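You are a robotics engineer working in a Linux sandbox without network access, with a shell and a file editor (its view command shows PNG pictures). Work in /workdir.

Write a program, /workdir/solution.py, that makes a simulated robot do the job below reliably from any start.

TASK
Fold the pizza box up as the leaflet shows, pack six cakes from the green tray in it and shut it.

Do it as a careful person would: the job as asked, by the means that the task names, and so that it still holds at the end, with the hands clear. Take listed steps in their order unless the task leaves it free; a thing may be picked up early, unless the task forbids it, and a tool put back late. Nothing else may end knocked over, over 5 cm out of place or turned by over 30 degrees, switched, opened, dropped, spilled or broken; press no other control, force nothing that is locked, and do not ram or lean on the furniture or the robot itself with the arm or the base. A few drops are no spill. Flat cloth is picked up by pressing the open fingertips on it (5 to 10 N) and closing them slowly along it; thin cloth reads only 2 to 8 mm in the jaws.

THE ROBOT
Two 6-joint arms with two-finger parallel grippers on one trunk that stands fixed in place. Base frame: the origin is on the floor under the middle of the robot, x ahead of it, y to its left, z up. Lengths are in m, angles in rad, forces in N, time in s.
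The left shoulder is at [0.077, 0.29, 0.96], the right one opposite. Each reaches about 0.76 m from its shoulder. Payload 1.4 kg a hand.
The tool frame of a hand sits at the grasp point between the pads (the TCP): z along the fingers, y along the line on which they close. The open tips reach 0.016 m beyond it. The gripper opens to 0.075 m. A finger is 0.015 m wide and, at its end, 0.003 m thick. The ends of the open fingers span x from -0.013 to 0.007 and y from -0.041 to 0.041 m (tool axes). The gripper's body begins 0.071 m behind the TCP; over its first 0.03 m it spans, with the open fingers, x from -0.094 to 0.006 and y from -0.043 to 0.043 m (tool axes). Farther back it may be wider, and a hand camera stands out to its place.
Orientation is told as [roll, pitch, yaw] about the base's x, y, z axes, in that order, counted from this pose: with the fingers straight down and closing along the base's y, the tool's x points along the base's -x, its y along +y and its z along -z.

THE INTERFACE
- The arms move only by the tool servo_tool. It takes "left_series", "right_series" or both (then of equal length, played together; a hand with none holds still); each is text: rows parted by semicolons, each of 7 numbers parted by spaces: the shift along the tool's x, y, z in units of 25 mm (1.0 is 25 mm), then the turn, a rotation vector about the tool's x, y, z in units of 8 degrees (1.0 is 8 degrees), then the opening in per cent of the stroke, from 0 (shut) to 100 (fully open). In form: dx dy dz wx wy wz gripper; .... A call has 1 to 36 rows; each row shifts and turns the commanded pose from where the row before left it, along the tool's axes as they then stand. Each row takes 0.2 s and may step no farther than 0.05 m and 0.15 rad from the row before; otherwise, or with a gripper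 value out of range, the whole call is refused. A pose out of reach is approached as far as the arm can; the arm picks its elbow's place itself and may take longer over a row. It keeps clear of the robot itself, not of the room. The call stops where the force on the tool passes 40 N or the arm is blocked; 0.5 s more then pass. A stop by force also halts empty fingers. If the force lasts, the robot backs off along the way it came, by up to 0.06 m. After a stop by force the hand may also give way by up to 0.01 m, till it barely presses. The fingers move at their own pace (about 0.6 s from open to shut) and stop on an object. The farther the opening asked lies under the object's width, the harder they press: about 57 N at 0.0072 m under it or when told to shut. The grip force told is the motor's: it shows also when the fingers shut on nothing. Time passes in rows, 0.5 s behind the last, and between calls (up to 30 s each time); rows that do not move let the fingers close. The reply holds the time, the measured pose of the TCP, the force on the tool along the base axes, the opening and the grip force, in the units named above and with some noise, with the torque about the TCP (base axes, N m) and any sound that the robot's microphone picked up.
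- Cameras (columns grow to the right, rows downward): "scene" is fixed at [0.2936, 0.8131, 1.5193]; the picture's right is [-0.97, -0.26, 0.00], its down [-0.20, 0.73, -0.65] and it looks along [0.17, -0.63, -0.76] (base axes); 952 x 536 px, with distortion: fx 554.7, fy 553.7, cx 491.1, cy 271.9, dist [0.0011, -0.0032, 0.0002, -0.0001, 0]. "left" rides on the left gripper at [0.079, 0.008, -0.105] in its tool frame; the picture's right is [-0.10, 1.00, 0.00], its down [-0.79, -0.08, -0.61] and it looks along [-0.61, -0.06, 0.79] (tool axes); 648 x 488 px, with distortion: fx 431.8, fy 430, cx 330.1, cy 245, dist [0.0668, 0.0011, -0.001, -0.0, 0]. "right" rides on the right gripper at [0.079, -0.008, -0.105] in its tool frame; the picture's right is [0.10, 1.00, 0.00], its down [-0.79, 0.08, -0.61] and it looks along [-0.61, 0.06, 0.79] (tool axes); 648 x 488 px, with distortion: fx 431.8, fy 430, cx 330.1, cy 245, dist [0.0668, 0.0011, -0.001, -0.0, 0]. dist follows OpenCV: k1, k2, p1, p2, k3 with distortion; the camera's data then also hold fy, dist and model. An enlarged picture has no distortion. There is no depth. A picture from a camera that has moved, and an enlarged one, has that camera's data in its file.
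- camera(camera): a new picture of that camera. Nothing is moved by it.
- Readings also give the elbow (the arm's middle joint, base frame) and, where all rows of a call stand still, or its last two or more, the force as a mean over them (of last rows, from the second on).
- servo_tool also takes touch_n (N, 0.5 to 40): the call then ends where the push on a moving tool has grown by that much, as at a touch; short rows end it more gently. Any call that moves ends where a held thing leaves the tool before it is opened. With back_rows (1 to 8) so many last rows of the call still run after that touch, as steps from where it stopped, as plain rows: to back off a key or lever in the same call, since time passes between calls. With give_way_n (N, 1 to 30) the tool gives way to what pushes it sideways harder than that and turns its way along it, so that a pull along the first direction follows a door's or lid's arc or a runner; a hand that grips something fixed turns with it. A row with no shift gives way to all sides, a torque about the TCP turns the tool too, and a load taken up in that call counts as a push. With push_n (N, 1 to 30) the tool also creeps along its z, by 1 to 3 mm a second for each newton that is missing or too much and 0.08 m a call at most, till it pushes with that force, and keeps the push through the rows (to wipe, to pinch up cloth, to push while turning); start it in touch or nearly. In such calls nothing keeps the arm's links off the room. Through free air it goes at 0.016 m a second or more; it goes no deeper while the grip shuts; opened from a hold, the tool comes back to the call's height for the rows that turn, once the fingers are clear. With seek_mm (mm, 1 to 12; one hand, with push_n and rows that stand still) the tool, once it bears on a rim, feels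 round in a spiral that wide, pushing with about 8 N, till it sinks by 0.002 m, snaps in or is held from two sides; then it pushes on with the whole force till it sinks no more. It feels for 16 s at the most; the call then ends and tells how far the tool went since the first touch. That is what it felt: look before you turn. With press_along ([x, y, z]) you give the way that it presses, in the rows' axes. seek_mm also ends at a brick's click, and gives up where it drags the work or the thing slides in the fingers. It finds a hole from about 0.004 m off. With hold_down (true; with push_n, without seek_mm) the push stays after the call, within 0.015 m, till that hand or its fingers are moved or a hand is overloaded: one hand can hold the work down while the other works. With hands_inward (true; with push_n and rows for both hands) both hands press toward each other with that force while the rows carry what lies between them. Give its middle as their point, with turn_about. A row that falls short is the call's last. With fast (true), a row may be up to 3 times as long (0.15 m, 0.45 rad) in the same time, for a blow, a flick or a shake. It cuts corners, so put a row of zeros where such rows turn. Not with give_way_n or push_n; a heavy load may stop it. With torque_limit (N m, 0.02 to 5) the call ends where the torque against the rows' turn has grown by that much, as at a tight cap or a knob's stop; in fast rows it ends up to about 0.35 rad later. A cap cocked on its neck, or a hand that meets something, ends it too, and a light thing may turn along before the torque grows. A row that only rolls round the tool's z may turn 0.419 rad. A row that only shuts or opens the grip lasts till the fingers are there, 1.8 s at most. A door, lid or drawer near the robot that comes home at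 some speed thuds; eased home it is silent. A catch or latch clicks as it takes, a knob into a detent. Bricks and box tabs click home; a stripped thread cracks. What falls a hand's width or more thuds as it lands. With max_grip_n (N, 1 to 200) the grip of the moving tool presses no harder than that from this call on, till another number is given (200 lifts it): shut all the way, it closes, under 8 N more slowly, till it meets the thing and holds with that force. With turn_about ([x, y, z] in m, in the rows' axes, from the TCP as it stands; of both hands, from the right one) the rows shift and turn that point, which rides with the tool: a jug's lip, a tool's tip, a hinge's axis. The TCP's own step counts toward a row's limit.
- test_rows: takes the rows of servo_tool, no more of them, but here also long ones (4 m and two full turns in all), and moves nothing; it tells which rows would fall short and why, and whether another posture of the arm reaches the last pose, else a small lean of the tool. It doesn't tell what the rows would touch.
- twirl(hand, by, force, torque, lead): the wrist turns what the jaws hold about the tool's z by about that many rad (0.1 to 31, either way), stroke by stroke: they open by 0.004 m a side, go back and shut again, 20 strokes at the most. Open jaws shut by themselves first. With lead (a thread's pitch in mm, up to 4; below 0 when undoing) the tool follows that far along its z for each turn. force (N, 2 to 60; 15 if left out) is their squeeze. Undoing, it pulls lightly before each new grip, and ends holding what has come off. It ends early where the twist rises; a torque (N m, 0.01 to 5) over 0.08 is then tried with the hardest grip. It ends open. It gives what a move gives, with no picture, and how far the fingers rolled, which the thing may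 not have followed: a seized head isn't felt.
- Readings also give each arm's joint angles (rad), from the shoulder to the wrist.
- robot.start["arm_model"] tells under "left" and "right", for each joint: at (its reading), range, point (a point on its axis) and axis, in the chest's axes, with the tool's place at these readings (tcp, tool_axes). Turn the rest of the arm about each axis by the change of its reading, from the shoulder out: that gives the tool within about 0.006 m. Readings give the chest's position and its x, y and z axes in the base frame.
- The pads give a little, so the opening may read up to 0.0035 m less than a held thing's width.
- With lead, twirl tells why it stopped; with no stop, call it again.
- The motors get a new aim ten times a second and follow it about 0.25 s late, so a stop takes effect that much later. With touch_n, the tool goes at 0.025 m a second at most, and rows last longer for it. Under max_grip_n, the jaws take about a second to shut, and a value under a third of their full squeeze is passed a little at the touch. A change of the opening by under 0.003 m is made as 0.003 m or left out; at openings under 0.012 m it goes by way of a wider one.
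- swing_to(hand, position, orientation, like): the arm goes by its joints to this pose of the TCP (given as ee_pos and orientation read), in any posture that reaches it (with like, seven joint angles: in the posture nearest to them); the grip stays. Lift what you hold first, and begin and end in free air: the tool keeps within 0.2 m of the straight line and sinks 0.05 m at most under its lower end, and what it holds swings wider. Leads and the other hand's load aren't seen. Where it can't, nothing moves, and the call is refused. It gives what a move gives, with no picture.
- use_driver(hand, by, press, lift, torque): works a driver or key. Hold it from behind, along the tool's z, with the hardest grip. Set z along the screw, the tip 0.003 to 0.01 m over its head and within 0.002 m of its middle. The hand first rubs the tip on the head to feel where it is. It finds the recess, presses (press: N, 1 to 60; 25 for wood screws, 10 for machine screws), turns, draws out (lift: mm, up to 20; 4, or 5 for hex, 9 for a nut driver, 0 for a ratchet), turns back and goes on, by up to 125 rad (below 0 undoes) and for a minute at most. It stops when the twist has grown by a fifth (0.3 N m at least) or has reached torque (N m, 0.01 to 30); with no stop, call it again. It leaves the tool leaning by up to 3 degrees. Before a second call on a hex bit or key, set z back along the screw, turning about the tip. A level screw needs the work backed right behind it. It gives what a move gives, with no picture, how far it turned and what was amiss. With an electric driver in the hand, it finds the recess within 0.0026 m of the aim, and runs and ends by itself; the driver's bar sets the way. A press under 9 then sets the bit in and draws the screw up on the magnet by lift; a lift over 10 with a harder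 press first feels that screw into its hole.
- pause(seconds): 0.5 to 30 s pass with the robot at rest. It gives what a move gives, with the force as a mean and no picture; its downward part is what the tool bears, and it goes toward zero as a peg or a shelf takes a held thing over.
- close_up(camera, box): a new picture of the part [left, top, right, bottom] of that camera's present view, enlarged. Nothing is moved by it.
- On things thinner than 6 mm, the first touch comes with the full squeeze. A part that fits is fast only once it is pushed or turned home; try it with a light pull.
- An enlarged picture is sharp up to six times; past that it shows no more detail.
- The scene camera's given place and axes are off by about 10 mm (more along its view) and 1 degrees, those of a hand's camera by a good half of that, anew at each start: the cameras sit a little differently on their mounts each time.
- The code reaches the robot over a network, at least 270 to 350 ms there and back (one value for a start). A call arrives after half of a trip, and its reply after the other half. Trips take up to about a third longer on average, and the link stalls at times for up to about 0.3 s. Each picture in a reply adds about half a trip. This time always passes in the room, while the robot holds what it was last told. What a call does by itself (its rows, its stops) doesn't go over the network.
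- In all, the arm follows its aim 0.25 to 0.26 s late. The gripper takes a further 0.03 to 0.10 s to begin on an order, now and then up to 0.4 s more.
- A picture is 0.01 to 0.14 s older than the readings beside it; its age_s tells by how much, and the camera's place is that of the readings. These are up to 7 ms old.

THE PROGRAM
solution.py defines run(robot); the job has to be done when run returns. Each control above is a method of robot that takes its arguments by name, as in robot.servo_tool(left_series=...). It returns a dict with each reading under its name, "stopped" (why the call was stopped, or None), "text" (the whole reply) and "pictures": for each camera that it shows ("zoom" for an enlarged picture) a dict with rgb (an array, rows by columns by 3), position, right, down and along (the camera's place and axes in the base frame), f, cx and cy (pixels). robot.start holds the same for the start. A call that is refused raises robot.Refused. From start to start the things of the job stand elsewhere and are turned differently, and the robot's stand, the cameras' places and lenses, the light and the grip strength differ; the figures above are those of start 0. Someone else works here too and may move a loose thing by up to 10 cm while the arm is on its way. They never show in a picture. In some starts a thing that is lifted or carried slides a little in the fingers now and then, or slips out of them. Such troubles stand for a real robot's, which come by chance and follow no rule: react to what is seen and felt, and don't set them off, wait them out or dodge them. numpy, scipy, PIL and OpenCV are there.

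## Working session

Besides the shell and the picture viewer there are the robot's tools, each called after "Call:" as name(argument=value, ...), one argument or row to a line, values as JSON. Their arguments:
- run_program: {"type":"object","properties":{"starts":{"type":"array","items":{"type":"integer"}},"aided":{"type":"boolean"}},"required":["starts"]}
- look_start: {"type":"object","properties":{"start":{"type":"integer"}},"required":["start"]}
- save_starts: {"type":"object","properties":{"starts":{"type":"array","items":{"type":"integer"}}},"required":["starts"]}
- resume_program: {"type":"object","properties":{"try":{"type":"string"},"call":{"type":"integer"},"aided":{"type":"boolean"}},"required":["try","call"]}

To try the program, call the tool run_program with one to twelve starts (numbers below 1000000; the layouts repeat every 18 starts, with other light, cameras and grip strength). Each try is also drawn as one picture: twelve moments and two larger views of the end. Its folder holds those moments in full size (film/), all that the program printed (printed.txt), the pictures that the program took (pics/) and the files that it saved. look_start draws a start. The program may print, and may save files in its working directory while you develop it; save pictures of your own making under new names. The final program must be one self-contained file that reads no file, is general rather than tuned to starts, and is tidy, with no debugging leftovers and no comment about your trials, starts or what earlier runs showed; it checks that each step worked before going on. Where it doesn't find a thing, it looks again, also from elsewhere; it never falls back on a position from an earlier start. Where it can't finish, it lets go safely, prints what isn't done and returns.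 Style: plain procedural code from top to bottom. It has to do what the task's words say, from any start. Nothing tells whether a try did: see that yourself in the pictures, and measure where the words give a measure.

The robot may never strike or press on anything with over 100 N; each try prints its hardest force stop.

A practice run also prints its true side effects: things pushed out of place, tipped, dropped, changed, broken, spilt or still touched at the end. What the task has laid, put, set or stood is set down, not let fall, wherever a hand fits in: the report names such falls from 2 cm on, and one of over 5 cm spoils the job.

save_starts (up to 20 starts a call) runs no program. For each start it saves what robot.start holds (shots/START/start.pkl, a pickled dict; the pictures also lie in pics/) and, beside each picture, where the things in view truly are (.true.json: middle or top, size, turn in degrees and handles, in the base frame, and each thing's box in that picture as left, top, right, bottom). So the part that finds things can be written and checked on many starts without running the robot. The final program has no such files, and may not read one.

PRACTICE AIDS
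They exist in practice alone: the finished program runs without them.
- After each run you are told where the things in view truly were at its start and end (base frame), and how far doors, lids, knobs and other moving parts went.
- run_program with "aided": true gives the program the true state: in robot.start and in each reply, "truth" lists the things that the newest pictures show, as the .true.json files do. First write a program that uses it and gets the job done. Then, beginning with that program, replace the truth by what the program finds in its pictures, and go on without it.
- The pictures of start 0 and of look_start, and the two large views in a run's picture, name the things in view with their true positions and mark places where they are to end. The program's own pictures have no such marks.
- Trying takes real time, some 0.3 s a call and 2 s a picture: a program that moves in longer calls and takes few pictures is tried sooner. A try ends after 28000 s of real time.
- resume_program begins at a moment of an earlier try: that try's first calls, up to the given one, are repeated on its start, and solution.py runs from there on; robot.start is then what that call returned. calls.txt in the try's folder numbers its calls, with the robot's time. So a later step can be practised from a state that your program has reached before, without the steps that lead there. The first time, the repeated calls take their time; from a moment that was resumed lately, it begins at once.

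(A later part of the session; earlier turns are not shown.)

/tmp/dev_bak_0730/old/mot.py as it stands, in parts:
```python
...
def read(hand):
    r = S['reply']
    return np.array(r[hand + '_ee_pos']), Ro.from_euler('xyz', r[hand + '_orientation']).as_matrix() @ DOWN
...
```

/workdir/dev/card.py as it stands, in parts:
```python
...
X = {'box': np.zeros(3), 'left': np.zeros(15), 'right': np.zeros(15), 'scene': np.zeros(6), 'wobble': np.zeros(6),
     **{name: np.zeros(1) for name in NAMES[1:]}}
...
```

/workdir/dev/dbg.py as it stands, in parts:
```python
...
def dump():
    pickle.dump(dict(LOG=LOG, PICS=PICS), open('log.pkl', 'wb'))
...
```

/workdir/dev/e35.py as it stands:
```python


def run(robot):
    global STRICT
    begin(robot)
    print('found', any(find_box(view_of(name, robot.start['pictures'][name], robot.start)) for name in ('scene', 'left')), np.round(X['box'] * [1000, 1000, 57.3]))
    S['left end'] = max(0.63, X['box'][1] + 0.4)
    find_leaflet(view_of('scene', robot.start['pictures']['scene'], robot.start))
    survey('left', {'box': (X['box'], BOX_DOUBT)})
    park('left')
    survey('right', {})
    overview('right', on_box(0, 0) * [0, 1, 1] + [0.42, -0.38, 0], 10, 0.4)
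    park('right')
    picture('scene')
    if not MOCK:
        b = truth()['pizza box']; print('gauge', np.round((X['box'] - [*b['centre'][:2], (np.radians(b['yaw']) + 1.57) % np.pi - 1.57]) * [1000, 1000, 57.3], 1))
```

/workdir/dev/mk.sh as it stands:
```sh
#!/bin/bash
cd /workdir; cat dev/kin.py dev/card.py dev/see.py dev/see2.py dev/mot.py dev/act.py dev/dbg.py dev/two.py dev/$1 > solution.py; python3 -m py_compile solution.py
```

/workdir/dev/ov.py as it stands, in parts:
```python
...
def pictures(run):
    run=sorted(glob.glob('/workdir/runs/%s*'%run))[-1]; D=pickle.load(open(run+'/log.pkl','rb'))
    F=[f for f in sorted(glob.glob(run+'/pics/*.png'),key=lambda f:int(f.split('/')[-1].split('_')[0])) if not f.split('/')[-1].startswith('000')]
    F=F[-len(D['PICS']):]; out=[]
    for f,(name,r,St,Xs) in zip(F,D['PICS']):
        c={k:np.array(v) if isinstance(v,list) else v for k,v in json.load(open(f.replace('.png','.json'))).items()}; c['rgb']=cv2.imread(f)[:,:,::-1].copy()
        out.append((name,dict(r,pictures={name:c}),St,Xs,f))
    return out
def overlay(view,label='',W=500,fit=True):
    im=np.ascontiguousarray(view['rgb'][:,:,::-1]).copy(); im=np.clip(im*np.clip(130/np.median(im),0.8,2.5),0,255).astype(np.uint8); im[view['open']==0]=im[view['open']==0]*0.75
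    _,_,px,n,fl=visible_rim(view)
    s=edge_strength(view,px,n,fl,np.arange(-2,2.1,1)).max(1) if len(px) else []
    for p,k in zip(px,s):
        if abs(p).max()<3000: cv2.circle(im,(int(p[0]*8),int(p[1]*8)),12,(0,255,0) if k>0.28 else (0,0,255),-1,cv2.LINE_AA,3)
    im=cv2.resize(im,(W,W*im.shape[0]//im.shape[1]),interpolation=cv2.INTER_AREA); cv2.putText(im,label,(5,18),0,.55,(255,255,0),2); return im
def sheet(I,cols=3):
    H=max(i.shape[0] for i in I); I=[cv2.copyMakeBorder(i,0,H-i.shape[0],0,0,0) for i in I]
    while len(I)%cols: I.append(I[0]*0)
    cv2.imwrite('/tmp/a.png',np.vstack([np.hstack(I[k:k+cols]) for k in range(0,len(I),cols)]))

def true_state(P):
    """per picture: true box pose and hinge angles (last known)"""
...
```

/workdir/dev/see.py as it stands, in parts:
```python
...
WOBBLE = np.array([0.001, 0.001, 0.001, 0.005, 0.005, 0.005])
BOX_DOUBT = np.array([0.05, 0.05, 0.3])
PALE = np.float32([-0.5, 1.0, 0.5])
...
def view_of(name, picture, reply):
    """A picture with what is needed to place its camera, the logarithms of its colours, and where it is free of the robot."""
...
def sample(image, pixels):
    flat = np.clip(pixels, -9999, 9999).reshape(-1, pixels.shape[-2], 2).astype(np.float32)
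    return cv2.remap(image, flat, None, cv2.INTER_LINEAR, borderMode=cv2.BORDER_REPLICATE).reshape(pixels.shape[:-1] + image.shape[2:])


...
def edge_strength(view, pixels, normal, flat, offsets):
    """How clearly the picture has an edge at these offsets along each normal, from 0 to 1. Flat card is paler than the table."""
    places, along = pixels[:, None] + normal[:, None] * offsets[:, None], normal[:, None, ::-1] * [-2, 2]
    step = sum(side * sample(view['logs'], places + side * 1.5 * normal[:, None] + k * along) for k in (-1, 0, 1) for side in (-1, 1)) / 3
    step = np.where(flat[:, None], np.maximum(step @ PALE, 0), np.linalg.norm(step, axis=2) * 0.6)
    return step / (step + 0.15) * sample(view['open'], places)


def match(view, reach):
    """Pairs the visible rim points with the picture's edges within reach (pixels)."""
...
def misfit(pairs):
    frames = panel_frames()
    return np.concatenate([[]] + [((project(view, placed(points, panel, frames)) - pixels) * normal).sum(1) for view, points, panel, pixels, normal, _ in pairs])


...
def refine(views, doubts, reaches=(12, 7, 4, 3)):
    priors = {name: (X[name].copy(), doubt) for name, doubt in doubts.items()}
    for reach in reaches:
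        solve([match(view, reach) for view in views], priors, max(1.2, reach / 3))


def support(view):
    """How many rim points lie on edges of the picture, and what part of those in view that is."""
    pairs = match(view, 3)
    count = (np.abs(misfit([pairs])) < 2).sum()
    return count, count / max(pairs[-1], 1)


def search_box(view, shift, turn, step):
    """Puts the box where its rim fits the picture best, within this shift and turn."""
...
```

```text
truly, at the start (base frame, m): pizza box middle [0.489, 0.273, 0.741], turned -5.0 degrees; cake middle [0.54, -0.038, 0.758], turned -58.0 degrees; pizza box inside top [0.489, 0.275, 0.743], turned -5.0 degrees; cake middle [0.449, -0.188, 0.758], turned -58.0 degrees; cake middle [0.582, -0.106, 0.758], turned -58.0 degrees; cake middle [0.473, -0.079, 0.758], turned -58.0 degrees; cake middle [0.515, -0.147, 0.758], turned -58.0 degrees; cake middle [0.407, -0.12, 0.758], turned -58.0 degrees; pizza box left front ear middle [0.352, 0.177, 0.741], turned to -0.0 degrees (shut 90.0, open 0.0); green tray middle [0.494, -0.113, 0.747], turned -58.0 degrees; pizza box inner wall middle [0.474, 0.109, 0.741], turned to -0.0 degrees (shut 90.0, open 0.0); pizza box left side middle [0.362, 0.284, 0.741], turned to 0.0 degrees (shut 90.0, open 0.0); pizza box wall top middle [0.476, 0.137, 0.741], turned to -0.0 degrees (shut 90.0, open 0.0); pizza box front wall middle [0.479, 0.166, 0.741], turned to -0.0 degrees (shut 90.0, open 0.0); pizza box left back ear middle [0.372, 0.391, 0.741], turned to 0.0 degrees (shut 90.0, open 0.0); pizza box right front ear middle [0.605, 0.154, 0.741], turned to -0.0 degrees (shut 90.0, open 0.0)
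truly, at the end (base frame, m): pizza box middle [0.489, 0.273, 0.741], turned -5.0 degrees; cake middle [0.54, -0.038, 0.758], turned -58.0 degrees; pizza box inside top [0.489, 0.275, 0.743], turned -5.0 degrees; cake middle [0.449, -0.188, 0.758], turned -58.0 degrees; cake middle [0.582, -0.106, 0.758], turned -58.0 degrees; cake middle [0.473, -0.079, 0.758], turned -58.0 degrees; cake middle [0.515, -0.147, 0.758], turned -58.0 degrees; cake middle [0.407, -0.12, 0.758], turned -58.0 degrees; pizza box left lid wing middle [0.392, 0.495, 0.741], turned to 0.0 degrees (shut 90.0, open 0.0); pizza box left back ear middle [0.372, 0.391, 0.741], turned to 0.0 degrees (shut 90.0, open 0.0); pizza box left side middle [0.362, 0.284, 0.741], turned to 0.0 degrees (shut 90.0, open 0.0); pizza box lid middle [0.507, 0.481, 0.741], turned to 0.0 degrees (shut 90.0, open 0.0); pizza box lid flap middle [0.516, 0.579, 0.741], turned to 0.0 degrees (shut 90.0, open 0.0); pizza box back wall middle [0.498, 0.38, 0.741], turned to -0.0 degrees (shut 90.0, open 0.0); green tray middle [0.494, -0.113, 0.747], turned -58.0 degrees; pizza box left front ear middle [0.352, 0.177, 0.741], turned to -0.0 degrees (shut 90.0, open 0.0)
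truly, parts that move: pizza box left front ear turns from 90 (shut) to 0 (open) degrees: -0 at the start, -0 to -0 on the way, -0 at the end; pizza box inner wall turns from 90 (shut) to 0 (open) degrees: -0 at the start, -0 to -0 on the way, -0 at the end; pizza box left side turns from 90 (shut) to 0 (open) degrees: 0 at the start, 0 to 0 on the way, 0 at the end; pizza box wall top turns from 90 (shut) to 0 (open) degrees: -0 at the start, -0 to -0 on the way, -0 at the end; pizza box front wall turns from 90 (shut) to 0 (open) degrees: -0 at the start, -0 to -0 on the way, -0 at the end; pizza box left back ear turns from 90 (shut) to 0 (open) degrees: 0 at the start, 0 to 0 on the way, 0 at the end; pizza box right front ear turns from 90 (shut) to 0 (open) degrees: -0 at the start, -0 to -0 on the way, -0 at the end; pizza box back wall turns from 90 (shut) to 0 (open) degrees: -0 at the start, -0 to -0 on the way, -0 at the end
found True [493. 273.  -5.]
calibrated left 8 0.82 [  0.   3.  32.  -3. -10. -26.   1.  -0.   5.   0.   5.  -9.   1.  -0.   9.]
calibrated right 7 0.66 [-12.  36.  -9. -62. -16. -57. -31.   4.  15.   9.   2.   7.  -9. -28.  40.]
gauge [-9.6 -0.1 -0.7]

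start 7: the program ran to its end; ended at 78 s after 35 calls; force stops 0; side effects: none; picture: runs/073_start7/film.png
truly, at the start (base frame, m): pizza box middle [0.417, 0.197, 0.741], turned -2.0 degrees; cake middle [0.347, -0.119, 0.758], turned -135.0 degrees; pizza box inside top [0.417, 0.198, 0.743], turned -2.0 degrees; cake middle [0.402, -0.174, 0.758], turned -135.0 degrees; cake middle [0.514, -0.172, 0.758], turned -135.0 degrees; cake middle [0.403, -0.062, 0.758], turned -135.0 degrees; cake middle [0.458, -0.117, 0.758], turned -135.0 degrees; cake middle [0.458, -0.229, 0.758], turned -135.0 degrees; pizza box left front ear middle [0.287, 0.093, 0.741], turned to -0.0 degrees (shut 90.0, open 0.0); pizza box front wall middle [0.414, 0.089, 0.741], turned to -0.0 degrees (shut 90.0, open 0.0); pizza box wall top middle [0.413, 0.061, 0.741], turned to -0.0 degrees (shut 90.0, open 0.0); pizza box inner wall middle [0.412, 0.032, 0.741], turned to -0.0 degrees (shut 90.0, open 0.0); green tray middle [0.43, -0.146, 0.747], turned -135.0 degrees; pizza box left side middle [0.29, 0.2, 0.741], turned to 0.0 degrees (shut 90.0, open 0.0); pizza box right front ear middle [0.541, 0.086, 0.741], turned to -0.0 degrees (shut 90.0, open 0.0); pizza box left back ear middle [0.293, 0.307, 0.741], turned to 0.0 degrees (shut 90.0, open 0.0)
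truly, at the end (base frame, m): pizza box middle [0.417, 0.197, 0.741], turned -2.0 degrees; cake middle [0.347, -0.119, 0.758], turned -135.0 degrees; pizza box inside top [0.417, 0.198, 0.743], turned -2.0 degrees; cake middle [0.402, -0.174, 0.758], turned -135.0 degrees; cake middle [0.514, -0.172, 0.758], turned -135.0 degrees; cake middle [0.403, -0.062, 0.758], turned -135.0 degrees; cake middle [0.458, -0.117, 0.758], turned -135.0 degrees; cake middle [0.458, -0.229, 0.758], turned -135.0 degrees; pizza box left lid wing middle [0.306, 0.412, 0.741], turned to 0.0 degrees (shut 90.0, open 0.0); pizza box lid flap middle [0.425, 0.503, 0.741], turned to 0.0 degrees (shut 90.0, open 0.0); pizza box left back ear middle [0.293, 0.307, 0.741], turned to 0.0 degrees (shut 90.0, open 0.0); pizza box lid middle [0.423, 0.406, 0.741], turned to 0.0 degrees (shut 90.0, open 0.0); pizza box back wall middle [0.42, 0.304, 0.741], turned to -0.0 degrees (shut 90.0, open 0.0); green tray middle [0.43, -0.146, 0.747], turned -135.0 degrees; pizza box left side middle [0.29, 0.2, 0.741], turned to 0.0 degrees (shut 90.0, open 0.0); pizza box right lid wing middle [0.539, 0.406, 0.741], turned to 0.0 degrees (shut 90.0, open 0.0)
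truly, parts that move: pizza box left front ear turns from 90 (shut) to 0 (open) degrees: -0 at the start, -0 to -0 on the way, -0 at the end; pizza box front wall turns from 90 (shut) to 0 (open) degrees: -0 at the start, -0 to -0 on the way, -0 at the end; pizza box wall top turns from 90 (shut) to 0 (open) degrees: -0 at the start, -0 to -0 on the way, -0 at the end; pizza box inner wall turns from 90 (shut) to 0 (open) degrees: -0 at the start, -0 to -0 on the way, -0 at the end; pizza box left side turns from 90 (shut) to 0 (open) degrees: 0 at the start, 0 to 0 on the way, 0 at the end; pizza box right front ear turns from 90 (shut) to 0 (open) degrees: -0 at the start, -0 to -0 on the way, -0 at the end; pizza box left back ear turns from 90 (shut) to 0 (open) degrees: 0 at the start, 0 to 0 on the way, 0 at the end; pizza box back wall turns from 90 (shut) to 0 (open) degrees: -0 at the start, -0 to -0 on the way, -0 at the end
found True [416. 197.  -3.]
calibrated left 8 0.9 [  0. -11.  35. -40. -30.   3.   0.   0.   2.  -2.   7.   5.   3.   7.   1.]
calibrated right 7 0.63 [-22.  52.   4.  26.  60.  23.   8. -11.  13.  -1.   3.   3.  -7.   3.  -5.]
gauge [-2.3 -3.9  0.1]

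start 8: the program ran to its end; ended at 87 s after 35 calls; force stops 0; side effects: none; picture: runs/073_start8/film.png
truly, at the start (base frame, m): pizza box middle [0.434, 0.252, 0.741], turned 27.0 degrees; cake middle [0.398, -0.003, 0.758], turned 121.0 degrees; pizza box inside top [0.434, 0.253, 0.743], turned 27.0 degrees; cake middle [0.264, -0.083, 0.758], turned 121.0 degrees; cake middle [0.372, -0.112, 0.758], turned 121.0 degrees; cake middle [0.439, -0.072, 0.758], turned 121.0 degrees; cake middle [0.331, -0.043, 0.758], turned 121.0 degrees; cake middle [0.305, -0.152, 0.758], turned 121.0 degrees; pizza box left side middle [0.321, 0.195, 0.741], turned to 0.0 degrees (shut 90.0, open 0.0); green tray middle [0.351, -0.077, 0.747], turned 121.0 degrees; pizza box left front ear middle [0.369, 0.099, 0.741], turned to -0.0 degrees (shut 90.0, open 0.0); pizza box left back ear middle [0.273, 0.291, 0.741], turned to 0.0 degrees (shut 90.0, open 0.0); pizza box front wall middle [0.482, 0.156, 0.741], turned to -0.0 degrees (shut 90.0, open 0.0); pizza box wall top middle [0.495, 0.13, 0.741], turned to -0.0 degrees (shut 90.0, open 0.0); pizza box back wall middle [0.386, 0.348, 0.741], turned to -0.0 degrees (shut 90.0, open 0.0); pizza box inner wall middle [0.508, 0.105, 0.741], turned to -0.0 degrees (shut 90.0, open 0.0)
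truly, at the end (base frame, m): pizza box middle [0.434, 0.252, 0.741], turned 27.0 degrees; cake middle [0.398, -0.003, 0.758], turned 121.0 degrees; pizza box inside top [0.434, 0.253, 0.743], turned 27.0 degrees; cake middle [0.372, -0.112, 0.758], turned 121.0 degrees; cake middle [0.439, -0.072, 0.758], turned 121.0 degrees; pizza box lid flap middle [0.297, 0.526, 0.741], turned to 0.0 degrees (shut 90.0, open 0.0); pizza box left lid wing middle [0.235, 0.39, 0.741], turned to 0.0 degrees (shut 90.0, open 0.0); pizza box lid middle [0.341, 0.439, 0.741], turned to 0.0 degrees (shut 90.0, open 0.0); pizza box right lid wing middle [0.444, 0.494, 0.741], turned to 0.0 degrees (shut 90.0, open 0.0); pizza box back wall middle [0.386, 0.348, 0.741], turned to -0.0 degrees (shut 90.0, open 0.0); pizza box right back ear middle [0.5, 0.404, 0.741], turned to 0.0 degrees (shut 90.0, open 0.0); green tray middle [0.351, -0.077, 0.747], turned 121.0 degrees; pizza box left side middle [0.321, 0.195, 0.741], turned to 0.0 degrees (shut 90.0, open 0.0); pizza box right side middle [0.548, 0.309, 0.741], turned to 0.0 degrees (shut 90.0, open 0.0)
truly, parts that move: pizza box left side turns from 90 (shut) to 0 (open) degrees: 0 at the start, 0 to 0 on the way, 0 at the end; pizza box left front ear turns from 90 (shut) to 0 (open) degrees: -0 at the start, -0 to -0 on the way, -0 at the end; pizza box left back ear turns from 90 (shut) to 0 (open) degrees: 0 at the start, 0 to 0 on the way, 0 at the end; pizza box front wall turns from 90 (shut) to 0 (open) degrees: -0 at the start, -0 to -0 on the way, -0 at the end; pizza box wall top turns from 90 (shut) to 0 (open) degrees: -0 at the start, -0 to -0 on the way, -0 at the end; pizza box back wall turns from 90 (shut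) to 0 (open) degrees: -0 at the start, -0 to -0 on the way, -0 at the end; pizza box inner wall turns from 90 (shut) to 0 (open) degrees: -0 at the start, -0 to -0 on the way, -0 at the end; pizza box right side turns from 90 (shut) to 0 (open) degrees: 0 at the start, 0 to 0 on the way, 0 at the end
found True [425. 249.  26.]
calibrated left 8 0.88 [  0.   3.  26.   9. -24.  -1.   0.   0.   2.   1.   1.   7.  -5.   1.  -1.]
calibrated right 7 0.77 [  9.  14. -11. -34. -18. -37. -17.  -6.   2.  -1.  -1.  -5.   7.   7.  -3.]
gauge [-12.2  -4.9  -0.3]

start 9: the program ran to its end; ended at 81 s after 35 calls; force stops 0; side effects: none; picture: runs/073_start9/film.png
truly, at the start (base frame, m): pizza box middle [0.457, 0.042, 0.741], turned -20.0 degrees; cake middle [0.406, -0.223, 0.758], turned -116.0 degrees; pizza box inside top [0.458, 0.044, 0.743], turned -20.0 degrees; cake middle [0.547, -0.29, 0.758], turned -116.0 degrees; cake middle [0.442, -0.329, 0.758], turned -116.0 degrees; cake middle [0.513, -0.363, 0.758], turned -116.0 degrees; cake middle [0.477, -0.257, 0.758], turned -116.0 degrees; cake middle [0.372, -0.295, 0.758], turned -116.0 degrees; pizza box left front ear middle [0.3, -0.014, 0.741], turned to -0.0 degrees (shut 90.0, open 0.0); pizza box left side middle [0.338, 0.086, 0.741], turned to 0.0 degrees (shut 90.0, open 0.0); pizza box front wall middle [0.42, -0.059, 0.741], turned to -0.0 degrees (shut 90.0, open 0.0); pizza box wall top middle [0.409, -0.086, 0.741], turned to -0.0 degrees (shut 90.0, open 0.0); pizza box inner wall middle [0.4, -0.112, 0.741], turned to -0.0 degrees (shut 90.0, open 0.0); pizza box left back ear middle [0.375, 0.186, 0.741], turned to 0.0 degrees (shut 90.0, open 0.0); green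 tray middle [0.459, -0.293, 0.747], turned -116.0 degrees; pizza box back wall middle [0.494, 0.143, 0.741], turned to -0.0 degrees (shut 90.0, open 0.0)
truly, at the end (base frame, m): pizza box middle [0.457, 0.042, 0.741], turned -20.0 degrees; cake middle [0.406, -0.223, 0.758], turned -116.0 degrees; pizza box inside top [0.458, 0.044, 0.743], turned -20.0 degrees; cake middle [0.547, -0.29, 0.758], turned -116.0 degrees; cake middle [0.442, -0.329, 0.758], turned -116.0 degrees; cake middle [0.513, -0.363, 0.758], turned -116.0 degrees; cake middle [0.477, -0.257, 0.758], turned -116.0 degrees; cake middle [0.372, -0.295, 0.758], turned -116.0 degrees; green tray middle [0.459, -0.293, 0.747], turned -116.0 degrees; pizza box left lid wing middle [0.422, 0.282, 0.741], turned to 0.0 degrees (shut 90.0, open 0.0); pizza box inner wall middle [0.4, -0.112, 0.741], turned to -0.0 degrees (shut 90.0, open 0.0); pizza box wall top middle [0.409, -0.086, 0.741], turned to -0.0 degrees (shut 90.0, open 0.0); pizza box left back ear middle [0.375, 0.186, 0.741], turned to 0.0 degrees (shut 90.0, open 0.0); pizza box lid flap middle [0.564, 0.33, 0.741], turned to 0.0 degrees (shut 90.0, open 0.0); pizza box front wall middle [0.42, -0.059, 0.741], turned to -0.0 degrees (shut 90.0, open 0.0)
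truly, parts that move: pizza box left front ear turns from 90 (shut) to 0 (open) degrees: -0 at the start, -0 to -0 on the way, -0 at the end; pizza box left side turns from 90 (shut) to 0 (open) degrees: 0 at the start, 0 to 0 on the way, 0 at the end; pizza box front wall turns from 90 (shut) to 0 (open) degrees: -0 at the start, -0 to -0 on the way, -0 at the end; pizza box wall top turns from 90 (shut) to 0 (open) degrees: -0 at the start, -0 to -0 on the way, -0 at the end; pizza box inner wall turns from 90 (shut) to 0 (open) degrees: -0 at the start, -0 to -0 on the way, -0 at the end; pizza box left back ear turns from 90 (shut) to 0 (open) degrees: 0 at the start, 0 to 0 on the way, 0 at the end; pizza box back wall turns from 90 (shut) to 0 (open) degrees: -0 at the start, -0 to -0 on the way, -0 at the end; pizza box right side turns from 90 (shut) to 0 (open) degrees: 0 at the start, 0 to 0 on the way, 0 at the end
found True [449.  53. -21.]
calibrated left 8 0.77 [  1.  -7.  40.   2.  16. -15.   0.   0.   2.   0.   0.  -3.  -7.  -7.  -4.]
calibrated right 7 0.69 [ 15.  14.  39. -78. -26.  30. -13.  -1.  14.   1.   3. -15. -13.   9. -10.]
gauge [-11.2   3.7   0.2]

start 11: the program ran to its end; ended at 80 s after 35 calls; force stops 0; side effects: none; picture: runs/073_start11/film.png
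truly, at the start (base frame, m): pizza box middle [0.358, 0.257, 0.741], turned -18.0 degrees; cake middle [0.365, -0.071, 0.758], turned -70.0 degrees; pizza box inside top [0.359, 0.259, 0.743], turned -18.0 degrees; cake middle [0.318, -0.173, 0.758], turned -70.0 degrees; cake middle [0.291, -0.098, 0.758], turned -70.0 degrees; cake middle [0.438, -0.045, 0.758], turned -70.0 degrees; cake middle [0.465, -0.12, 0.758], turned -70.0 degrees; cake middle [0.392, -0.146, 0.758], turned -70.0 degrees; pizza box front wall middle [0.324, 0.156, 0.741], turned to -0.0 degrees (shut 90.0, open 0.0); pizza box wall top middle [0.315, 0.128, 0.741], turned to -0.0 degrees (shut 90.0, open 0.0); green tray middle [0.378, -0.109, 0.747], turned -70.0 degrees; pizza box inner wall middle [0.306, 0.101, 0.741], turned to -0.0 degrees (shut 90.0, open 0.0); pizza box right front ear middle [0.445, 0.115, 0.741], turned to -0.0 degrees (shut 90.0, open 0.0); pizza box right side middle [0.479, 0.217, 0.741], turned to 0.0 degrees (shut 90.0, open 0.0); pizza box left front ear middle [0.204, 0.196, 0.741], turned to -0.0 degrees (shut 90.0, open 0.0); pizza box left side middle [0.238, 0.298, 0.741], turned to 0.0 degrees (shut 90.0, open 0.0)
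truly, at the end (base frame, m): pizza box middle [0.358, 0.257, 0.741], turned -18.0 degrees; cake middle [0.365, -0.071, 0.758], turned -70.0 degrees; pizza box inside top [0.359, 0.259, 0.743], turned -18.0 degrees; cake middle [0.291, -0.098, 0.758], turned -70.0 degrees; cake middle [0.438, -0.045, 0.758], turned -70.0 degrees; cake middle [0.465, -0.12, 0.758], turned -70.0 degrees; cake middle [0.392, -0.146, 0.758], turned -70.0 degrees; pizza box left lid wing middle [0.315, 0.496, 0.741], turned to 0.0 degrees (shut 90.0, open 0.0); pizza box left back ear middle [0.272, 0.399, 0.741], turned to 0.0 degrees (shut 90.0, open 0.0); pizza box lid middle [0.424, 0.456, 0.741], turned to 0.0 degrees (shut 90.0, open 0.0); pizza box left side middle [0.238, 0.298, 0.741], turned to 0.0 degrees (shut 90.0, open 0.0); pizza box back wall middle [0.392, 0.359, 0.741], turned to -0.0 degrees (shut 90.0, open 0.0); pizza box lid flap middle [0.455, 0.548, 0.741], turned to 0.0 degrees (shut 90.0, open 0.0); green tray middle [0.378, -0.109, 0.747], turned -70.0 degrees; pizza box left front ear middle [0.204, 0.196, 0.741], turned to -0.0 degrees (shut 90.0, open 0.0); pizza box right lid wing middle [0.536, 0.422, 0.741], turned to 0.0 degrees (shut 90.0, open 0.0)
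truly, parts that move: pizza box front wall turns from 90 (shut) to 0 (open) degrees: -0 at the start, -0 to -0 on the way, -0 at the end; pizza box wall top turns from 90 (shut) to 0 (open) degrees: -0 at the start, -0 to -0 on the way, -0 at the end; pizza box inner wall turns from 90 (shut) to 0 (open) degrees: -0 at the start, -0 to -0 on the way, -0 at the end; pizza box right front ear turns from 90 (shut) to 0 (open) degrees: -0 at the start, -0 to -0 on the way, -0 at the end; pizza box right side turns from 90 (shut) to 0 (open) degrees: 0 at the start, 0 to 0 on the way, 0 at the end; pizza box left front ear turns from 90 (shut) to 0 (open) degrees: -0 at the start, -0 to -0 on the way, -0 at the end; pizza box left side turns from 90 (shut) to 0 (open) degrees: 0 at the start, 0 to 0 on the way, 0 at the end; pizza box left back ear turns from 90 (shut) to 0 (open) degrees: 0 at the start, 0 to 0 on the way, 0 at the end
found True [354. 261. -19.]
calibrated left 8 0.81 [ -0.  -5.  20. -35.  35. -14.  -0.  -0.   0.  -1.  -0.   7.   3.   7.   5.]
calibrated right 7 0.73 [  7.  24.  -4.  24. -11. -28.  13.   4.   4.   1.   1.   2.  -8.   7.  -7.]
gauge [2.2 6.  0. ]

start 14: the program ran to its end; ended at 79 s after 35 calls; force stops 0; side effects: none; picture: runs/073_start14/film.png
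truly, at the start (base frame, m): pizza box middle [0.398, 0.276, 0.741], turned -9.0 degrees; cake middle [0.426, -0.203, 0.758], turned 89.0 degrees; pizza box inside top [0.398, 0.277, 0.743], turned -9.0 degrees; cake middle [0.504, -0.205, 0.758], turned 89.0 degrees; cake middle [0.428, -0.123, 0.758], turned 89.0 degrees; cake middle [0.35, -0.121, 0.758], turned 89.0 degrees; cake middle [0.348, -0.201, 0.758], turned 89.0 degrees; cake middle [0.506, -0.125, 0.758], turned 89.0 degrees; pizza box inner wall middle [0.371, 0.113, 0.741], turned to -0.0 degrees (shut 90.0, open 0.0); pizza box wall top middle [0.376, 0.141, 0.741], turned to -0.0 degrees (shut 90.0, open 0.0); green tray middle [0.427, -0.163, 0.747], turned 89.0 degrees; pizza box front wall middle [0.381, 0.17, 0.741], turned to -0.0 degrees (shut 90.0, open 0.0); pizza box left front ear middle [0.255, 0.19, 0.741], turned to -0.0 degrees (shut 90.0, open 0.0); pizza box right front ear middle [0.506, 0.149, 0.741], turned to -0.0 degrees (shut 90.0, open 0.0); pizza box left side middle [0.273, 0.296, 0.741], turned to 0.0 degrees (shut 90.0, open 0.0); pizza box right side middle [0.524, 0.255, 0.741], turned to 0.0 degrees (shut 90.0, open 0.0)
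truly, at the end (base frame, m): pizza box middle [0.398, 0.276, 0.741], turned -9.0 degrees; cake middle [0.426, -0.203, 0.758], turned 89.0 degrees; cake middle [0.504, -0.205, 0.758], turned 89.0 degrees; cake middle [0.428, -0.123, 0.758], turned 89.0 degrees; cake middle [0.35, -0.121, 0.758], turned 89.0 degrees; cake middle [0.348, -0.201, 0.758], turned 89.0 degrees; cake middle [0.506, -0.125, 0.758], turned 89.0 degrees; pizza box left lid wing middle [0.318, 0.504, 0.741], turned to 0.0 degrees (shut 90.0, open 0.0); pizza box left back ear middle [0.29, 0.402, 0.741], turned to 0.0 degrees (shut 90.0, open 0.0); pizza box lid middle [0.432, 0.482, 0.741], turned to 0.0 degrees (shut 90.0, open 0.0); pizza box left side middle [0.273, 0.296, 0.741], turned to 0.0 degrees (shut 90.0, open 0.0); pizza box back wall middle [0.416, 0.381, 0.741], turned to -0.0 degrees (shut 90.0, open 0.0); pizza box lid flap middle [0.448, 0.578, 0.741], turned to 0.0 degrees (shut 90.0, open 0.0); green tray middle [0.427, -0.163, 0.747], turned 89.0 degrees; pizza box right lid wing middle [0.548, 0.466, 0.741], turned to 0.0 degrees (shut 90.0, open 0.0); pizza box left front ear middle [0.255, 0.19, 0.741], turned to -0.0 degrees (shut 90.0, open 0.0)
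truly, parts that move: pizza box inner wall turns from 90 (shut) to 0 (open) degrees: -0 at the start, -0 to -0 on the way, -0 at the end; pizza box wall top turns from 90 (shut) to 0 (open) degrees: -0 at the start, -0 to -0 on the way, -0 at the end; pizza box front wall turns from 90 (shut) to 0 (open) degrees: -0 at the start, -0 to -0 on the way, -0 at the end; pizza box left front ear turns from 90 (shut) to 0 (open) degrees: -0 at the start, -0 to -0 on the way, -0 at the end; pizza box right front ear turns from 90 (shut) to 0 (open) degrees: -0 at the start, -0 to -0 on the way, -0 at the end; pizza box left side turns from 90 (shut) to 0 (open) degrees: 0 at the start, 0 to 0 on the way, 0 at the end; pizza box right side turns from 90 (shut) to 0 (open) degrees: 0 at the start, 0 to 0 on the way, 0 at the end; pizza box left back ear turns from 90 (shut) to 0 (open) degrees: 0 at the start, 0 to 0 on the way, 0 at the end
found True [389. 255. -11.]
calibrated left 8 0.77 [ -3. -10.  25.  17.  43.  90.   0.  -2.  -2.  -1.   1.   1.  -2.  -3.   2.]
calibrated right 7 0.66 [  3.  24. -22.  22. -50. -30. -12.  15.   1.   4.  -1.  -2.  -2.   6. -10.]
gauge [-10.3  10.3  -0.2]

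start 15: the program ran to its end; ended at 80 s after 35 calls; force stops 0; side effects: none; picture: runs/073_start15/film.png
truly, at the start (base frame, m): pizza box middle [0.48, 0.308, 0.741], turned 8.0 degrees; cake middle [0.551, -0.14, 0.758], turned -9.0 degrees; pizza box inside top [0.48, 0.31, 0.743], turned 8.0 degrees; cake middle [0.564, -0.063, 0.758], turned -9.0 degrees; cake middle [0.472, -0.128, 0.758], turned -9.0 degrees; cake middle [0.497, 0.027, 0.758], turned -9.0 degrees; cake middle [0.485, -0.05, 0.758], turned -9.0 degrees; pizza box left side middle [0.354, 0.29, 0.741], turned to 0.0 degrees (shut 90.0, open 0.0); pizza box left front ear middle [0.37, 0.183, 0.741], turned to -0.0 degrees (shut 90.0, open 0.0); pizza box left back ear middle [0.339, 0.395, 0.741], turned to 0.0 degrees (shut 90.0, open 0.0); pizza box front wall middle [0.496, 0.202, 0.741], turned to -0.0 degrees (shut 90.0, open 0.0); pizza box wall top middle [0.5, 0.174, 0.741], turned to -0.0 degrees (shut 90.0, open 0.0); pizza box inner wall middle [0.504, 0.146, 0.741], turned to -0.0 degrees (shut 90.0, open 0.0); pizza box back wall middle [0.464, 0.414, 0.741], turned to -0.0 degrees (shut 90.0, open 0.0); pizza box left lid wing middle [0.333, 0.501, 0.741], turned to 0.0 degrees (shut 90.0, open 0.0); pizza box right side middle [0.606, 0.327, 0.741], turned to 0.0 degrees (shut 90.0, open 0.0)
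truly, at the end (base frame, m): pizza box middle [0.48, 0.308, 0.741], turned 8.0 degrees; cake middle [0.551, -0.14, 0.758], turned -9.0 degrees; cake middle [0.564, -0.063, 0.758], turned -9.0 degrees; cake middle [0.472, -0.128, 0.758], turned -9.0 degrees; cake middle [0.576, 0.014, 0.758], turned -9.0 degrees; cake middle [0.497, 0.027, 0.758], turned -9.0 degrees; cake middle [0.485, -0.05, 0.758], turned -9.0 degrees; pizza box left lid wing middle [0.333, 0.501, 0.741], turned to 0.0 degrees (shut 90.0, open 0.0); pizza box left back ear middle [0.339, 0.395, 0.741], turned to 0.0 degrees (shut 90.0, open 0.0); pizza box lid middle [0.449, 0.515, 0.741], turned to 0.0 degrees (shut 90.0, open 0.0); pizza box lid flap middle [0.435, 0.612, 0.741], turned to 0.0 degrees (shut 90.0, open 0.0); pizza box left side middle [0.354, 0.29, 0.741], turned to 0.0 degrees (shut 90.0, open 0.0); pizza box back wall middle [0.464, 0.414, 0.741], turned to -0.0 degrees (shut 90.0, open 0.0); pizza box right lid wing middle [0.564, 0.536, 0.741], turned to 0.0 degrees (shut 90.0, open 0.0); pizza box left front ear middle [0.37, 0.183, 0.741], turned to -0.0 degrees (shut 90.0, open 0.0); pizza box right back ear middle [0.59, 0.433, 0.741], turned to 0.0 degrees (shut 90.0, open 0.0)
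truly, parts that move: pizza box left side turns from 90 (shut) to 0 (open) degrees: 0 at the start, 0 to 0 on the way, 0 at the end; pizza box left front ear turns from 90 (shut) to 0 (open) degrees: -0 at the start, -0 to -0 on the way, -0 at the end; pizza box left back ear turns from 90 (shut) to 0 (open) degrees: 0 at the start, 0 to 0 on the way, 0 at the end; pizza box front wall turns from 90 (shut) to 0 (open) degrees: -0 at the start, -0 to -0 on the way, -0 at the end; pizza box wall top turns from 90 (shut) to 0 (open) degrees: -0 at the start, -0 to -0 on the way, -0 at the end; pizza box inner wall turns from 90 (shut) to 0 (open) degrees: -0 at the start, -0 to -0 on the way, -0 at the end; pizza box back wall turns from 90 (shut) to 0 (open) degrees: -0 at the start, -0 to -0 on the way, -0 at the end; pizza box left lid wing turns from 90 (shut) to 0 (open) degrees: 0 at the start, 0 to 0 on the way, 0 at the end
found True [482. 311.   9.]
calibrated left 8 0.83 [ -1.   6.  26. -85.  47.   1.  -0.  -0.   8.  -1.  -3.   9.  -2.   4.  -0.]
calibrated right 7 0.07 [-2. -5. -0. 15. -0.  2.  1.  4. -1. -0. -5.  0. -3.  1. 12.]
gauge [ 9.8 10.4  0.9]

start 16: the program ran to its end; ended at 81 s after 35 calls; force stops 0; side effects: none; picture: runs/073_start16/film.png
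truly, at the start (base frame, m): pizza box middle [0.448, 0.204, 0.741], turned 4.0 degrees; cake middle [0.502, -0.138, 0.758], turned -174.0 degrees; pizza box inside top [0.448, 0.206, 0.743], turned 4.0 degrees; cake middle [0.43, -0.224, 0.758], turned -174.0 degrees; cake middle [0.51, -0.216, 0.758], turned -174.0 degrees; cake middle [0.422, -0.147, 0.758], turned -174.0 degrees; cake middle [0.414, -0.069, 0.758], turned -174.0 degrees; cake middle [0.494, -0.061, 0.758], turned -174.0 degrees; pizza box left side middle [0.322, 0.196, 0.741], turned to 0.0 degrees (shut 90.0, open 0.0); pizza box left front ear middle [0.329, 0.089, 0.741], turned to -0.0 degrees (shut 90.0, open 0.0); pizza box front wall middle [0.455, 0.097, 0.741], turned to -0.0 degrees (shut 90.0, open 0.0); pizza box left back ear middle [0.315, 0.302, 0.741], turned to 0.0 degrees (shut 90.0, open 0.0); pizza box wall top middle [0.457, 0.068, 0.741], turned to -0.0 degrees (shut 90.0, open 0.0); pizza box back wall middle [0.441, 0.311, 0.741], turned to -0.0 degrees (shut 90.0, open 0.0); pizza box inner wall middle [0.459, 0.04, 0.741], turned to -0.0 degrees (shut 90.0, open 0.0); pizza box right side middle [0.575, 0.212, 0.741], turned to 0.0 degrees (shut 90.0, open 0.0)
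truly, at the end (base frame, m): pizza box middle [0.448, 0.204, 0.741], turned 4.0 degrees; cake middle [0.502, -0.138, 0.758], turned -174.0 degrees; pizza box inside top [0.448, 0.206, 0.743], turned 4.0 degrees; cake middle [0.43, -0.224, 0.758], turned -174.0 degrees; cake middle [0.51, -0.216, 0.758], turned -174.0 degrees; cake middle [0.422, -0.147, 0.758], turned -174.0 degrees; cake middle [0.414, -0.069, 0.758], turned -174.0 degrees; cake middle [0.494, -0.061, 0.758], turned -174.0 degrees; pizza box left lid wing middle [0.318, 0.409, 0.741], turned to 0.0 degrees (shut 90.0, open 0.0); pizza box lid flap middle [0.428, 0.51, 0.741], turned to 0.0 degrees (shut 90.0, open 0.0); pizza box lid middle [0.435, 0.413, 0.741], turned to 0.0 degrees (shut 90.0, open 0.0); pizza box left back ear middle [0.315, 0.302, 0.741], turned to 0.0 degrees (shut 90.0, open 0.0); pizza box back wall middle [0.441, 0.311, 0.741], turned to -0.0 degrees (shut 90.0, open 0.0); green tray middle [0.462, -0.143, 0.747], turned -174.0 degrees; pizza box right lid wing middle [0.551, 0.424, 0.741], turned to 0.0 degrees (shut 90.0, open 0.0); pizza box left side middle [0.322, 0.196, 0.741], turned to 0.0 degrees (shut 90.0, open 0.0)
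truly, parts that move: pizza box left side turns from 90 (shut) to 0 (open) degrees: 0 at the start, 0 to 0 on the way, 0 at the end; pizza box left front ear turns from 90 (shut) to 0 (open) degrees: -0 at the start, -0 to -0 on the way, -0 at the end; pizza box front wall turns from 90 (shut) to 0 (open) degrees: -0 at the start, -0 to -0 on the way, -0 at the end; pizza box left back ear turns from 90 (shut) to 0 (open) degrees: 0 at the start, 0 to 0 on the way, 0 at the end; pizza box wall top turns from 90 (shut) to 0 (open) degrees: -0 at the start, -0 to -0 on the way, -0 at the end; pizza box back wall turns from 90 (shut) to 0 (open) degrees: -0 at the start, -0 to -0 on the way, -0 at the end; pizza box inner wall turns from 90 (shut) to 0 (open) degrees: -0 at the start, -0 to -0 on the way, -0 at the end; pizza box right side turns from 90 (shut) to 0 (open) degrees: 0 at the start, 0 to 0 on the way, 0 at the end
found True [464. 199.   3.]
calibrated left 8 0.87 [ -0.  -4.  54.   5.  34. -30.   2.  -1.   9.   3.  -4.  -7.  -7.  -5. -12.]
calibrated right 7 0.76 [ -2.  28. -14.  44.   1.  40.  -4.  -2.   5.   4.   2.  -4.   2.  13. -23.]
gauge [-15.8   3.4   0.2]

start 17: the program ran to its end; ended at 79 s after 35 calls; force stops 0; side effects: none; picture: runs/073_start17/film.png
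truly, at the start (base frame, m): pizza box middle [0.348, 0.176, 0.741], turned -9.0 degrees; cake middle [0.471, -0.21, 0.758], turned 103.0 degrees; pizza box inside top [0.348, 0.177, 0.743], turned -9.0 degrees; cake middle [0.453, -0.132, 0.758], turned 103.0 degrees; cake middle [0.318, -0.245, 0.758], turned 103.0 degrees; cake middle [0.394, -0.228, 0.758], turned 103.0 degrees; cake middle [0.301, -0.167, 0.758], turned 103.0 degrees; cake middle [0.377, -0.15, 0.758], turned 103.0 degrees; pizza box wall top middle [0.327, 0.041, 0.741], turned to -0.0 degrees (shut 90.0, open 0.0); pizza box inner wall middle [0.323, 0.013, 0.741], turned to -0.0 degrees (shut 90.0, open 0.0); pizza box front wall middle [0.332, 0.07, 0.741], turned to -0.0 degrees (shut 90.0, open 0.0); pizza box left front ear middle [0.206, 0.089, 0.741], turned to -0.0 degrees (shut 90.0, open 0.0); pizza box left side middle [0.222, 0.195, 0.741], turned to 0.0 degrees (shut 90.0, open 0.0); pizza box right front ear middle [0.457, 0.05, 0.741], turned to -0.0 degrees (shut 90.0, open 0.0); green tray middle [0.386, -0.189, 0.747], turned 103.0 degrees; pizza box right side middle [0.474, 0.156, 0.741], turned to 0.0 degrees (shut 90.0, open 0.0)
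truly, at the end (base frame, m): pizza box middle [0.348, 0.176, 0.741], turned -9.0 degrees; cake middle [0.471, -0.21, 0.758], turned 103.0 degrees; cake middle [0.453, -0.132, 0.758], turned 103.0 degrees; cake middle [0.318, -0.245, 0.758], turned 103.0 degrees; cake middle [0.394, -0.228, 0.758], turned 103.0 degrees; cake middle [0.301, -0.167, 0.758], turned 103.0 degrees; cake middle [0.377, -0.15, 0.758], turned 103.0 degrees; pizza box left lid wing middle [0.265, 0.404, 0.741], turned to 0.0 degrees (shut 90.0, open 0.0); pizza box lid flap middle [0.395, 0.479, 0.741], turned to 0.0 degrees (shut 90.0, open 0.0); pizza box lid middle [0.38, 0.382, 0.741], turned to 0.0 degrees (shut 90.0, open 0.0); green tray middle [0.386, -0.189, 0.747], turned 103.0 degrees; pizza box left back ear middle [0.239, 0.301, 0.741], turned to 0.0 degrees (shut 90.0, open 0.0); pizza box back wall middle [0.365, 0.282, 0.741], turned to -0.0 degrees (shut 90.0, open 0.0); pizza box right lid wing middle [0.496, 0.368, 0.741], turned to 0.0 degrees (shut 90.0, open 0.0); pizza box left side middle [0.222, 0.195, 0.741], turned to 0.0 degrees (shut 90.0, open 0.0); pizza box right back ear middle [0.49, 0.262, 0.741], turned to 0.0 degrees (shut 90.0, open 0.0)
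truly, parts that move: pizza box wall top turns from 90 (shut) to 0 (open) degrees: -0 at the start, -0 to -0 on the way, -0 at the end; pizza box inner wall turns from 90 (shut) to 0 (open) degrees: -0 at the start, -0 to -0 on the way, -0 at the end; pizza box front wall turns from 90 (shut) to 0 (open) degrees: -0 at the start, -0 to -0 on the way, -0 at the end; pizza box left front ear turns from 90 (shut) to 0 (open) degrees: -0 at the start, -0 to -0 on the way, -0 at the end; pizza box left side turns from 90 (shut) to 0 (open) degrees: 0 at the start, 0 to 0 on the way, 0 at the end; pizza box right front ear turns from 90 (shut) to 0 (open) degrees: -0 at the start, -0 to -0 on the way, -0 at the end; pizza box right side turns from 90 (shut) to 0 (open) degrees: 0 at the start, 0 to 0 on the way, 0 at the end; pizza box left back ear turns from 90 (shut) to 0 (open) degrees: 0 at the start, 0 to 0 on the way, 0 at the end
found True [351. 167.  -9.]
calibrated left 8 0.84 [ -0. -14.  31. -16. -28.  -6.   0.  -0.  -0.   3.  -2. -11.  -9.   5. -19.]
calibrated right 7 0.68 [ -1.  21.   8. -27. -25.  -8.  -9.  -2.   7.   2.   7.  -2.  -6.  12.  -0.]
gauge [-5.6 -4.  -0.1]
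```

```bash
cd /workdir && cat > /tmp/t3.py <<'EOF'
exec(open('/workdir/dev/ov.py').read())
I=[]
for run,sel in (('073_start15',[8,9,12,14]),('073_start7',[8,9,10,11,12,13,14,15])):
    P=pictures(run); X.update(P[-1][3])
    for k in sel:
        name,r,St,Xs,f=P[k]; v=view_of(name,r['pictures'][name],r); I.append(overlay(v,'%s %d %s'%(run[4:],k,np.round(support(v),2)),420))
sheet(I,4)
EOF
OMP_NUM_THREADS=1 python3 /tmp/t3.py
```

```text
(no output)
```

View /tmp/a.png

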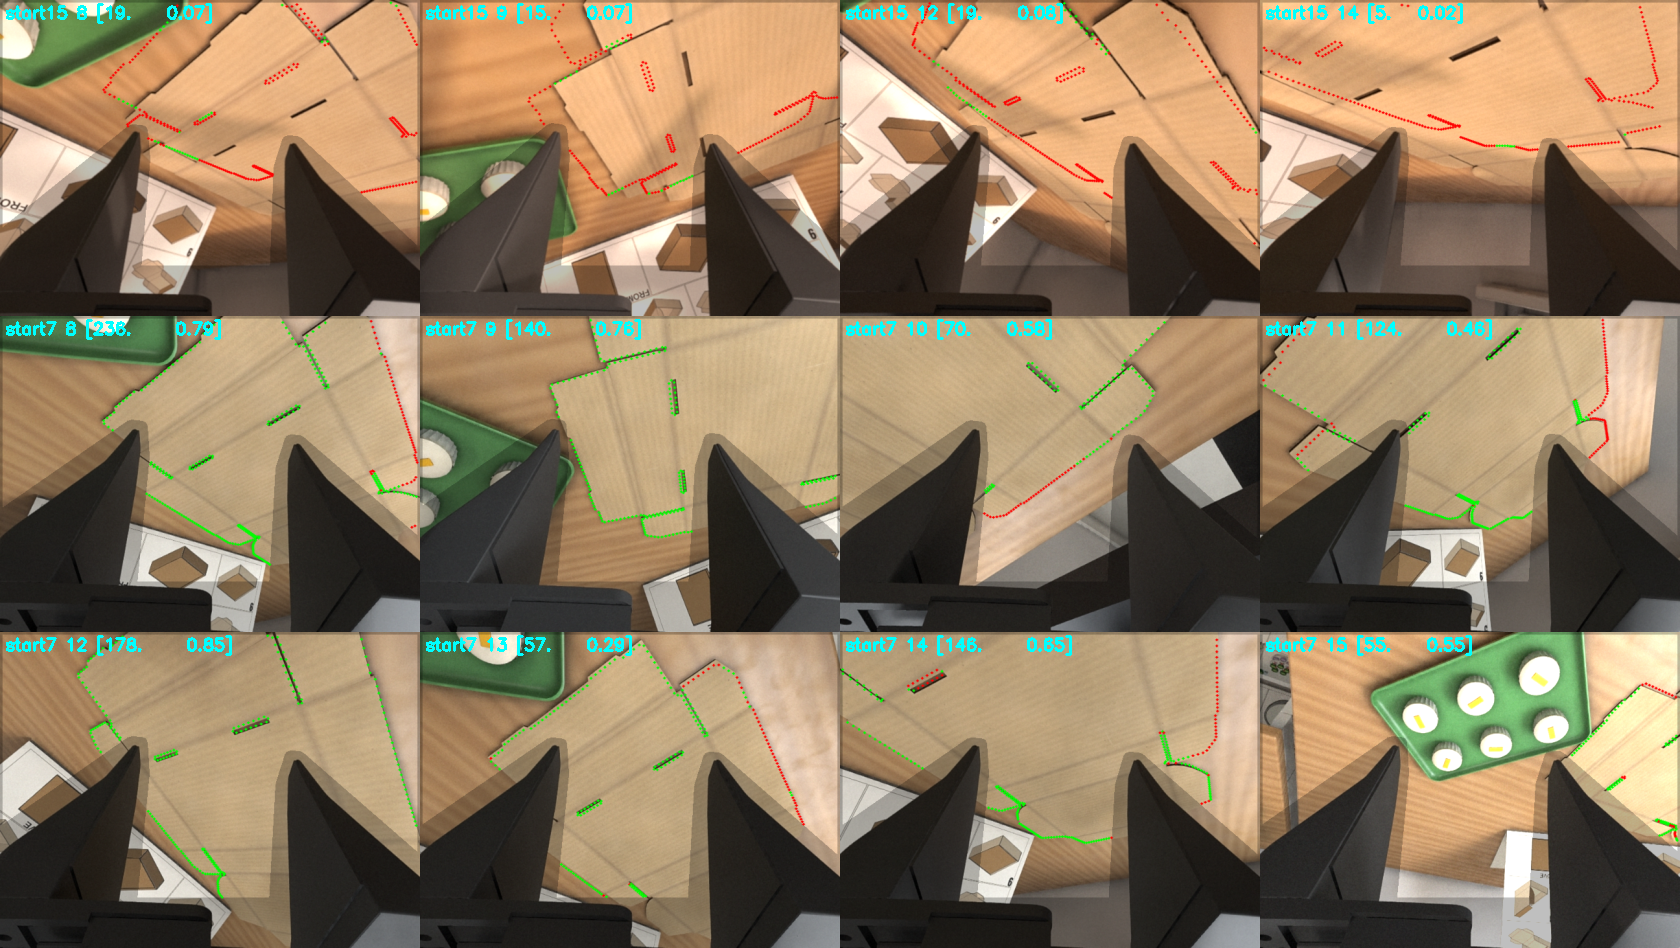

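```bash
cd /workdir && python3 - <<'EOF'
p='dev/see.py'; s=open(p).read()
s=s.replace("""    step = np.where(flat[:, None], np.maximum(step @ PALE, 0), np.linalg.norm(step, axis=2) * 0.6)
    return step / (step + 0.15) * sample(view['open'], places)""","""    step = np.maximum(step @ PALE * flat[:, None], np.linalg.norm(step, axis=2) * np.where(flat, 0.45, 0.6)[:, None])
    return step / (step + 0.12) * sample(view['open'], places)""")
s=s.replace("Flat card is paler than the table.","Flat card is mostly paler than the table.")
open(p,'w').write(s)
EOF
sh dev/mk.sh e35.py; cat > /tmp/t4.py <<'EOF'
exec(open('/workdir/dev/ov.py').read())
from multiprocessing import Pool
def one(k):
    P=pictures('073_start%d'%k); X.update(P[-1][3]); b=true_state(P)[-1][0]; out=[]; s='%2d'%k; X0=copy.deepcopy(X)
    for name,r,St,Xs,f in P[:15]:
        X.update(copy.deepcopy(X0)); v=view_of(name,r['pictures'][name],r); s0=support(v)[1]
        search_box(v,0.06,0.2,0.005); refine([v],{'box':BOX_DOUBT,'wobble':WOBBLE*8},(16,10,6,3,3))
        c,p=support(v); m=match(v,3); e=misfit([m]); g=abs(e)<1.5
        s+=' %2.0f/%2.0f'%(s0*99,p*99)
        vv={q:v[q] for q in v if q not in('rgb','logs','open')}
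        out.append((name,(vv,*[a[g] for a in m[1:5]],m[5]),p,e[g].std(),r))
    return s+' rms %.2f'%np.mean([o[3] for o in out]),(k,b,X0,out)
with Pool(2) as Q: R=Q.map(one,[0,1,2,4,7,8,9,11,14,15,16,17])
for s,_ in R: print(s)
pickle.dump([d for _,d in R],open('/tmp/pairs.pkl','wb'))
EOF
OMP_NUM_THREADS=1 python3 /tmp/t4.py
```

```text
 0 99/99 87/96 94/98 80/97 98/98 83/85 37/55 34/99 82/88 91/96 46/70 65/72 86/90 69/75 67/86 rms 0.51
 1 74/94 73/99 92/99 98/98 93/97 88/98 79/93 74/94 88/90 84/96 61/84 71/83 81/90 66/82 64/87 rms 0.50
 2 75/94 78/99 99/99 98/99 80/99 83/91 76/85 87/99 74/98 85/94 96/93 76/90 97/99 77/94 74/94 rms 0.47
 4 98/98 89/98 87/99 68/94 98/98 85/99 79/96 41/99 61/79 73/94 48/70 62/78 89/93 76/89 81/85 rms 0.52
 7 91/98 80/99 98/99 96/99 97/99 99/99 73/85 78/98 79/82 75/95 70/78 51/80 84/94 33/80 72/87 rms 0.51
 8 85/93 83/99 91/99 94/97 91/99 84/89 79/92 90/94 92/98 76/94 72/71 71/83 98/99 80/90 57/84 rms 0.52
 9 78/92 76/99 88/99 90/99 98/99 53/91 57/94 81/99 90/88 92/95 84/86 77/93 85/94 54/83 74/89 rms 0.51
11 90/99 73/98 95/99 79/99 98/98 89/91 70/72 58/92 89/90 93/92 33/85 73/76 77/81 90/90 73/88 rms 0.47
14 98/99 83/96 93/98 75/94 99/99 71/76 45/62 55/83 89/89 90/95 51/76 46/89 77/86 89/91 77/82 rms 0.54
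15 98/99 89/98 94/99 76/98 97/97 93/93 80/94 37/88 12/34 10/48  5/31 10/25  7/30 19/42  2/28 rms 0.66
16 70/94 62/99 92/99 97/99 99/99 85/99 90/99 90/99 88/86 73/94 89/97 60/76 85/94 82/89 66/84 rms 0.51
17 74/94 73/99 92/99 98/98 93/97 88/98 79/93 74/94 88/90 84/96 61/84 71/83 81/90 66/82 64/87 rms 0.50
```

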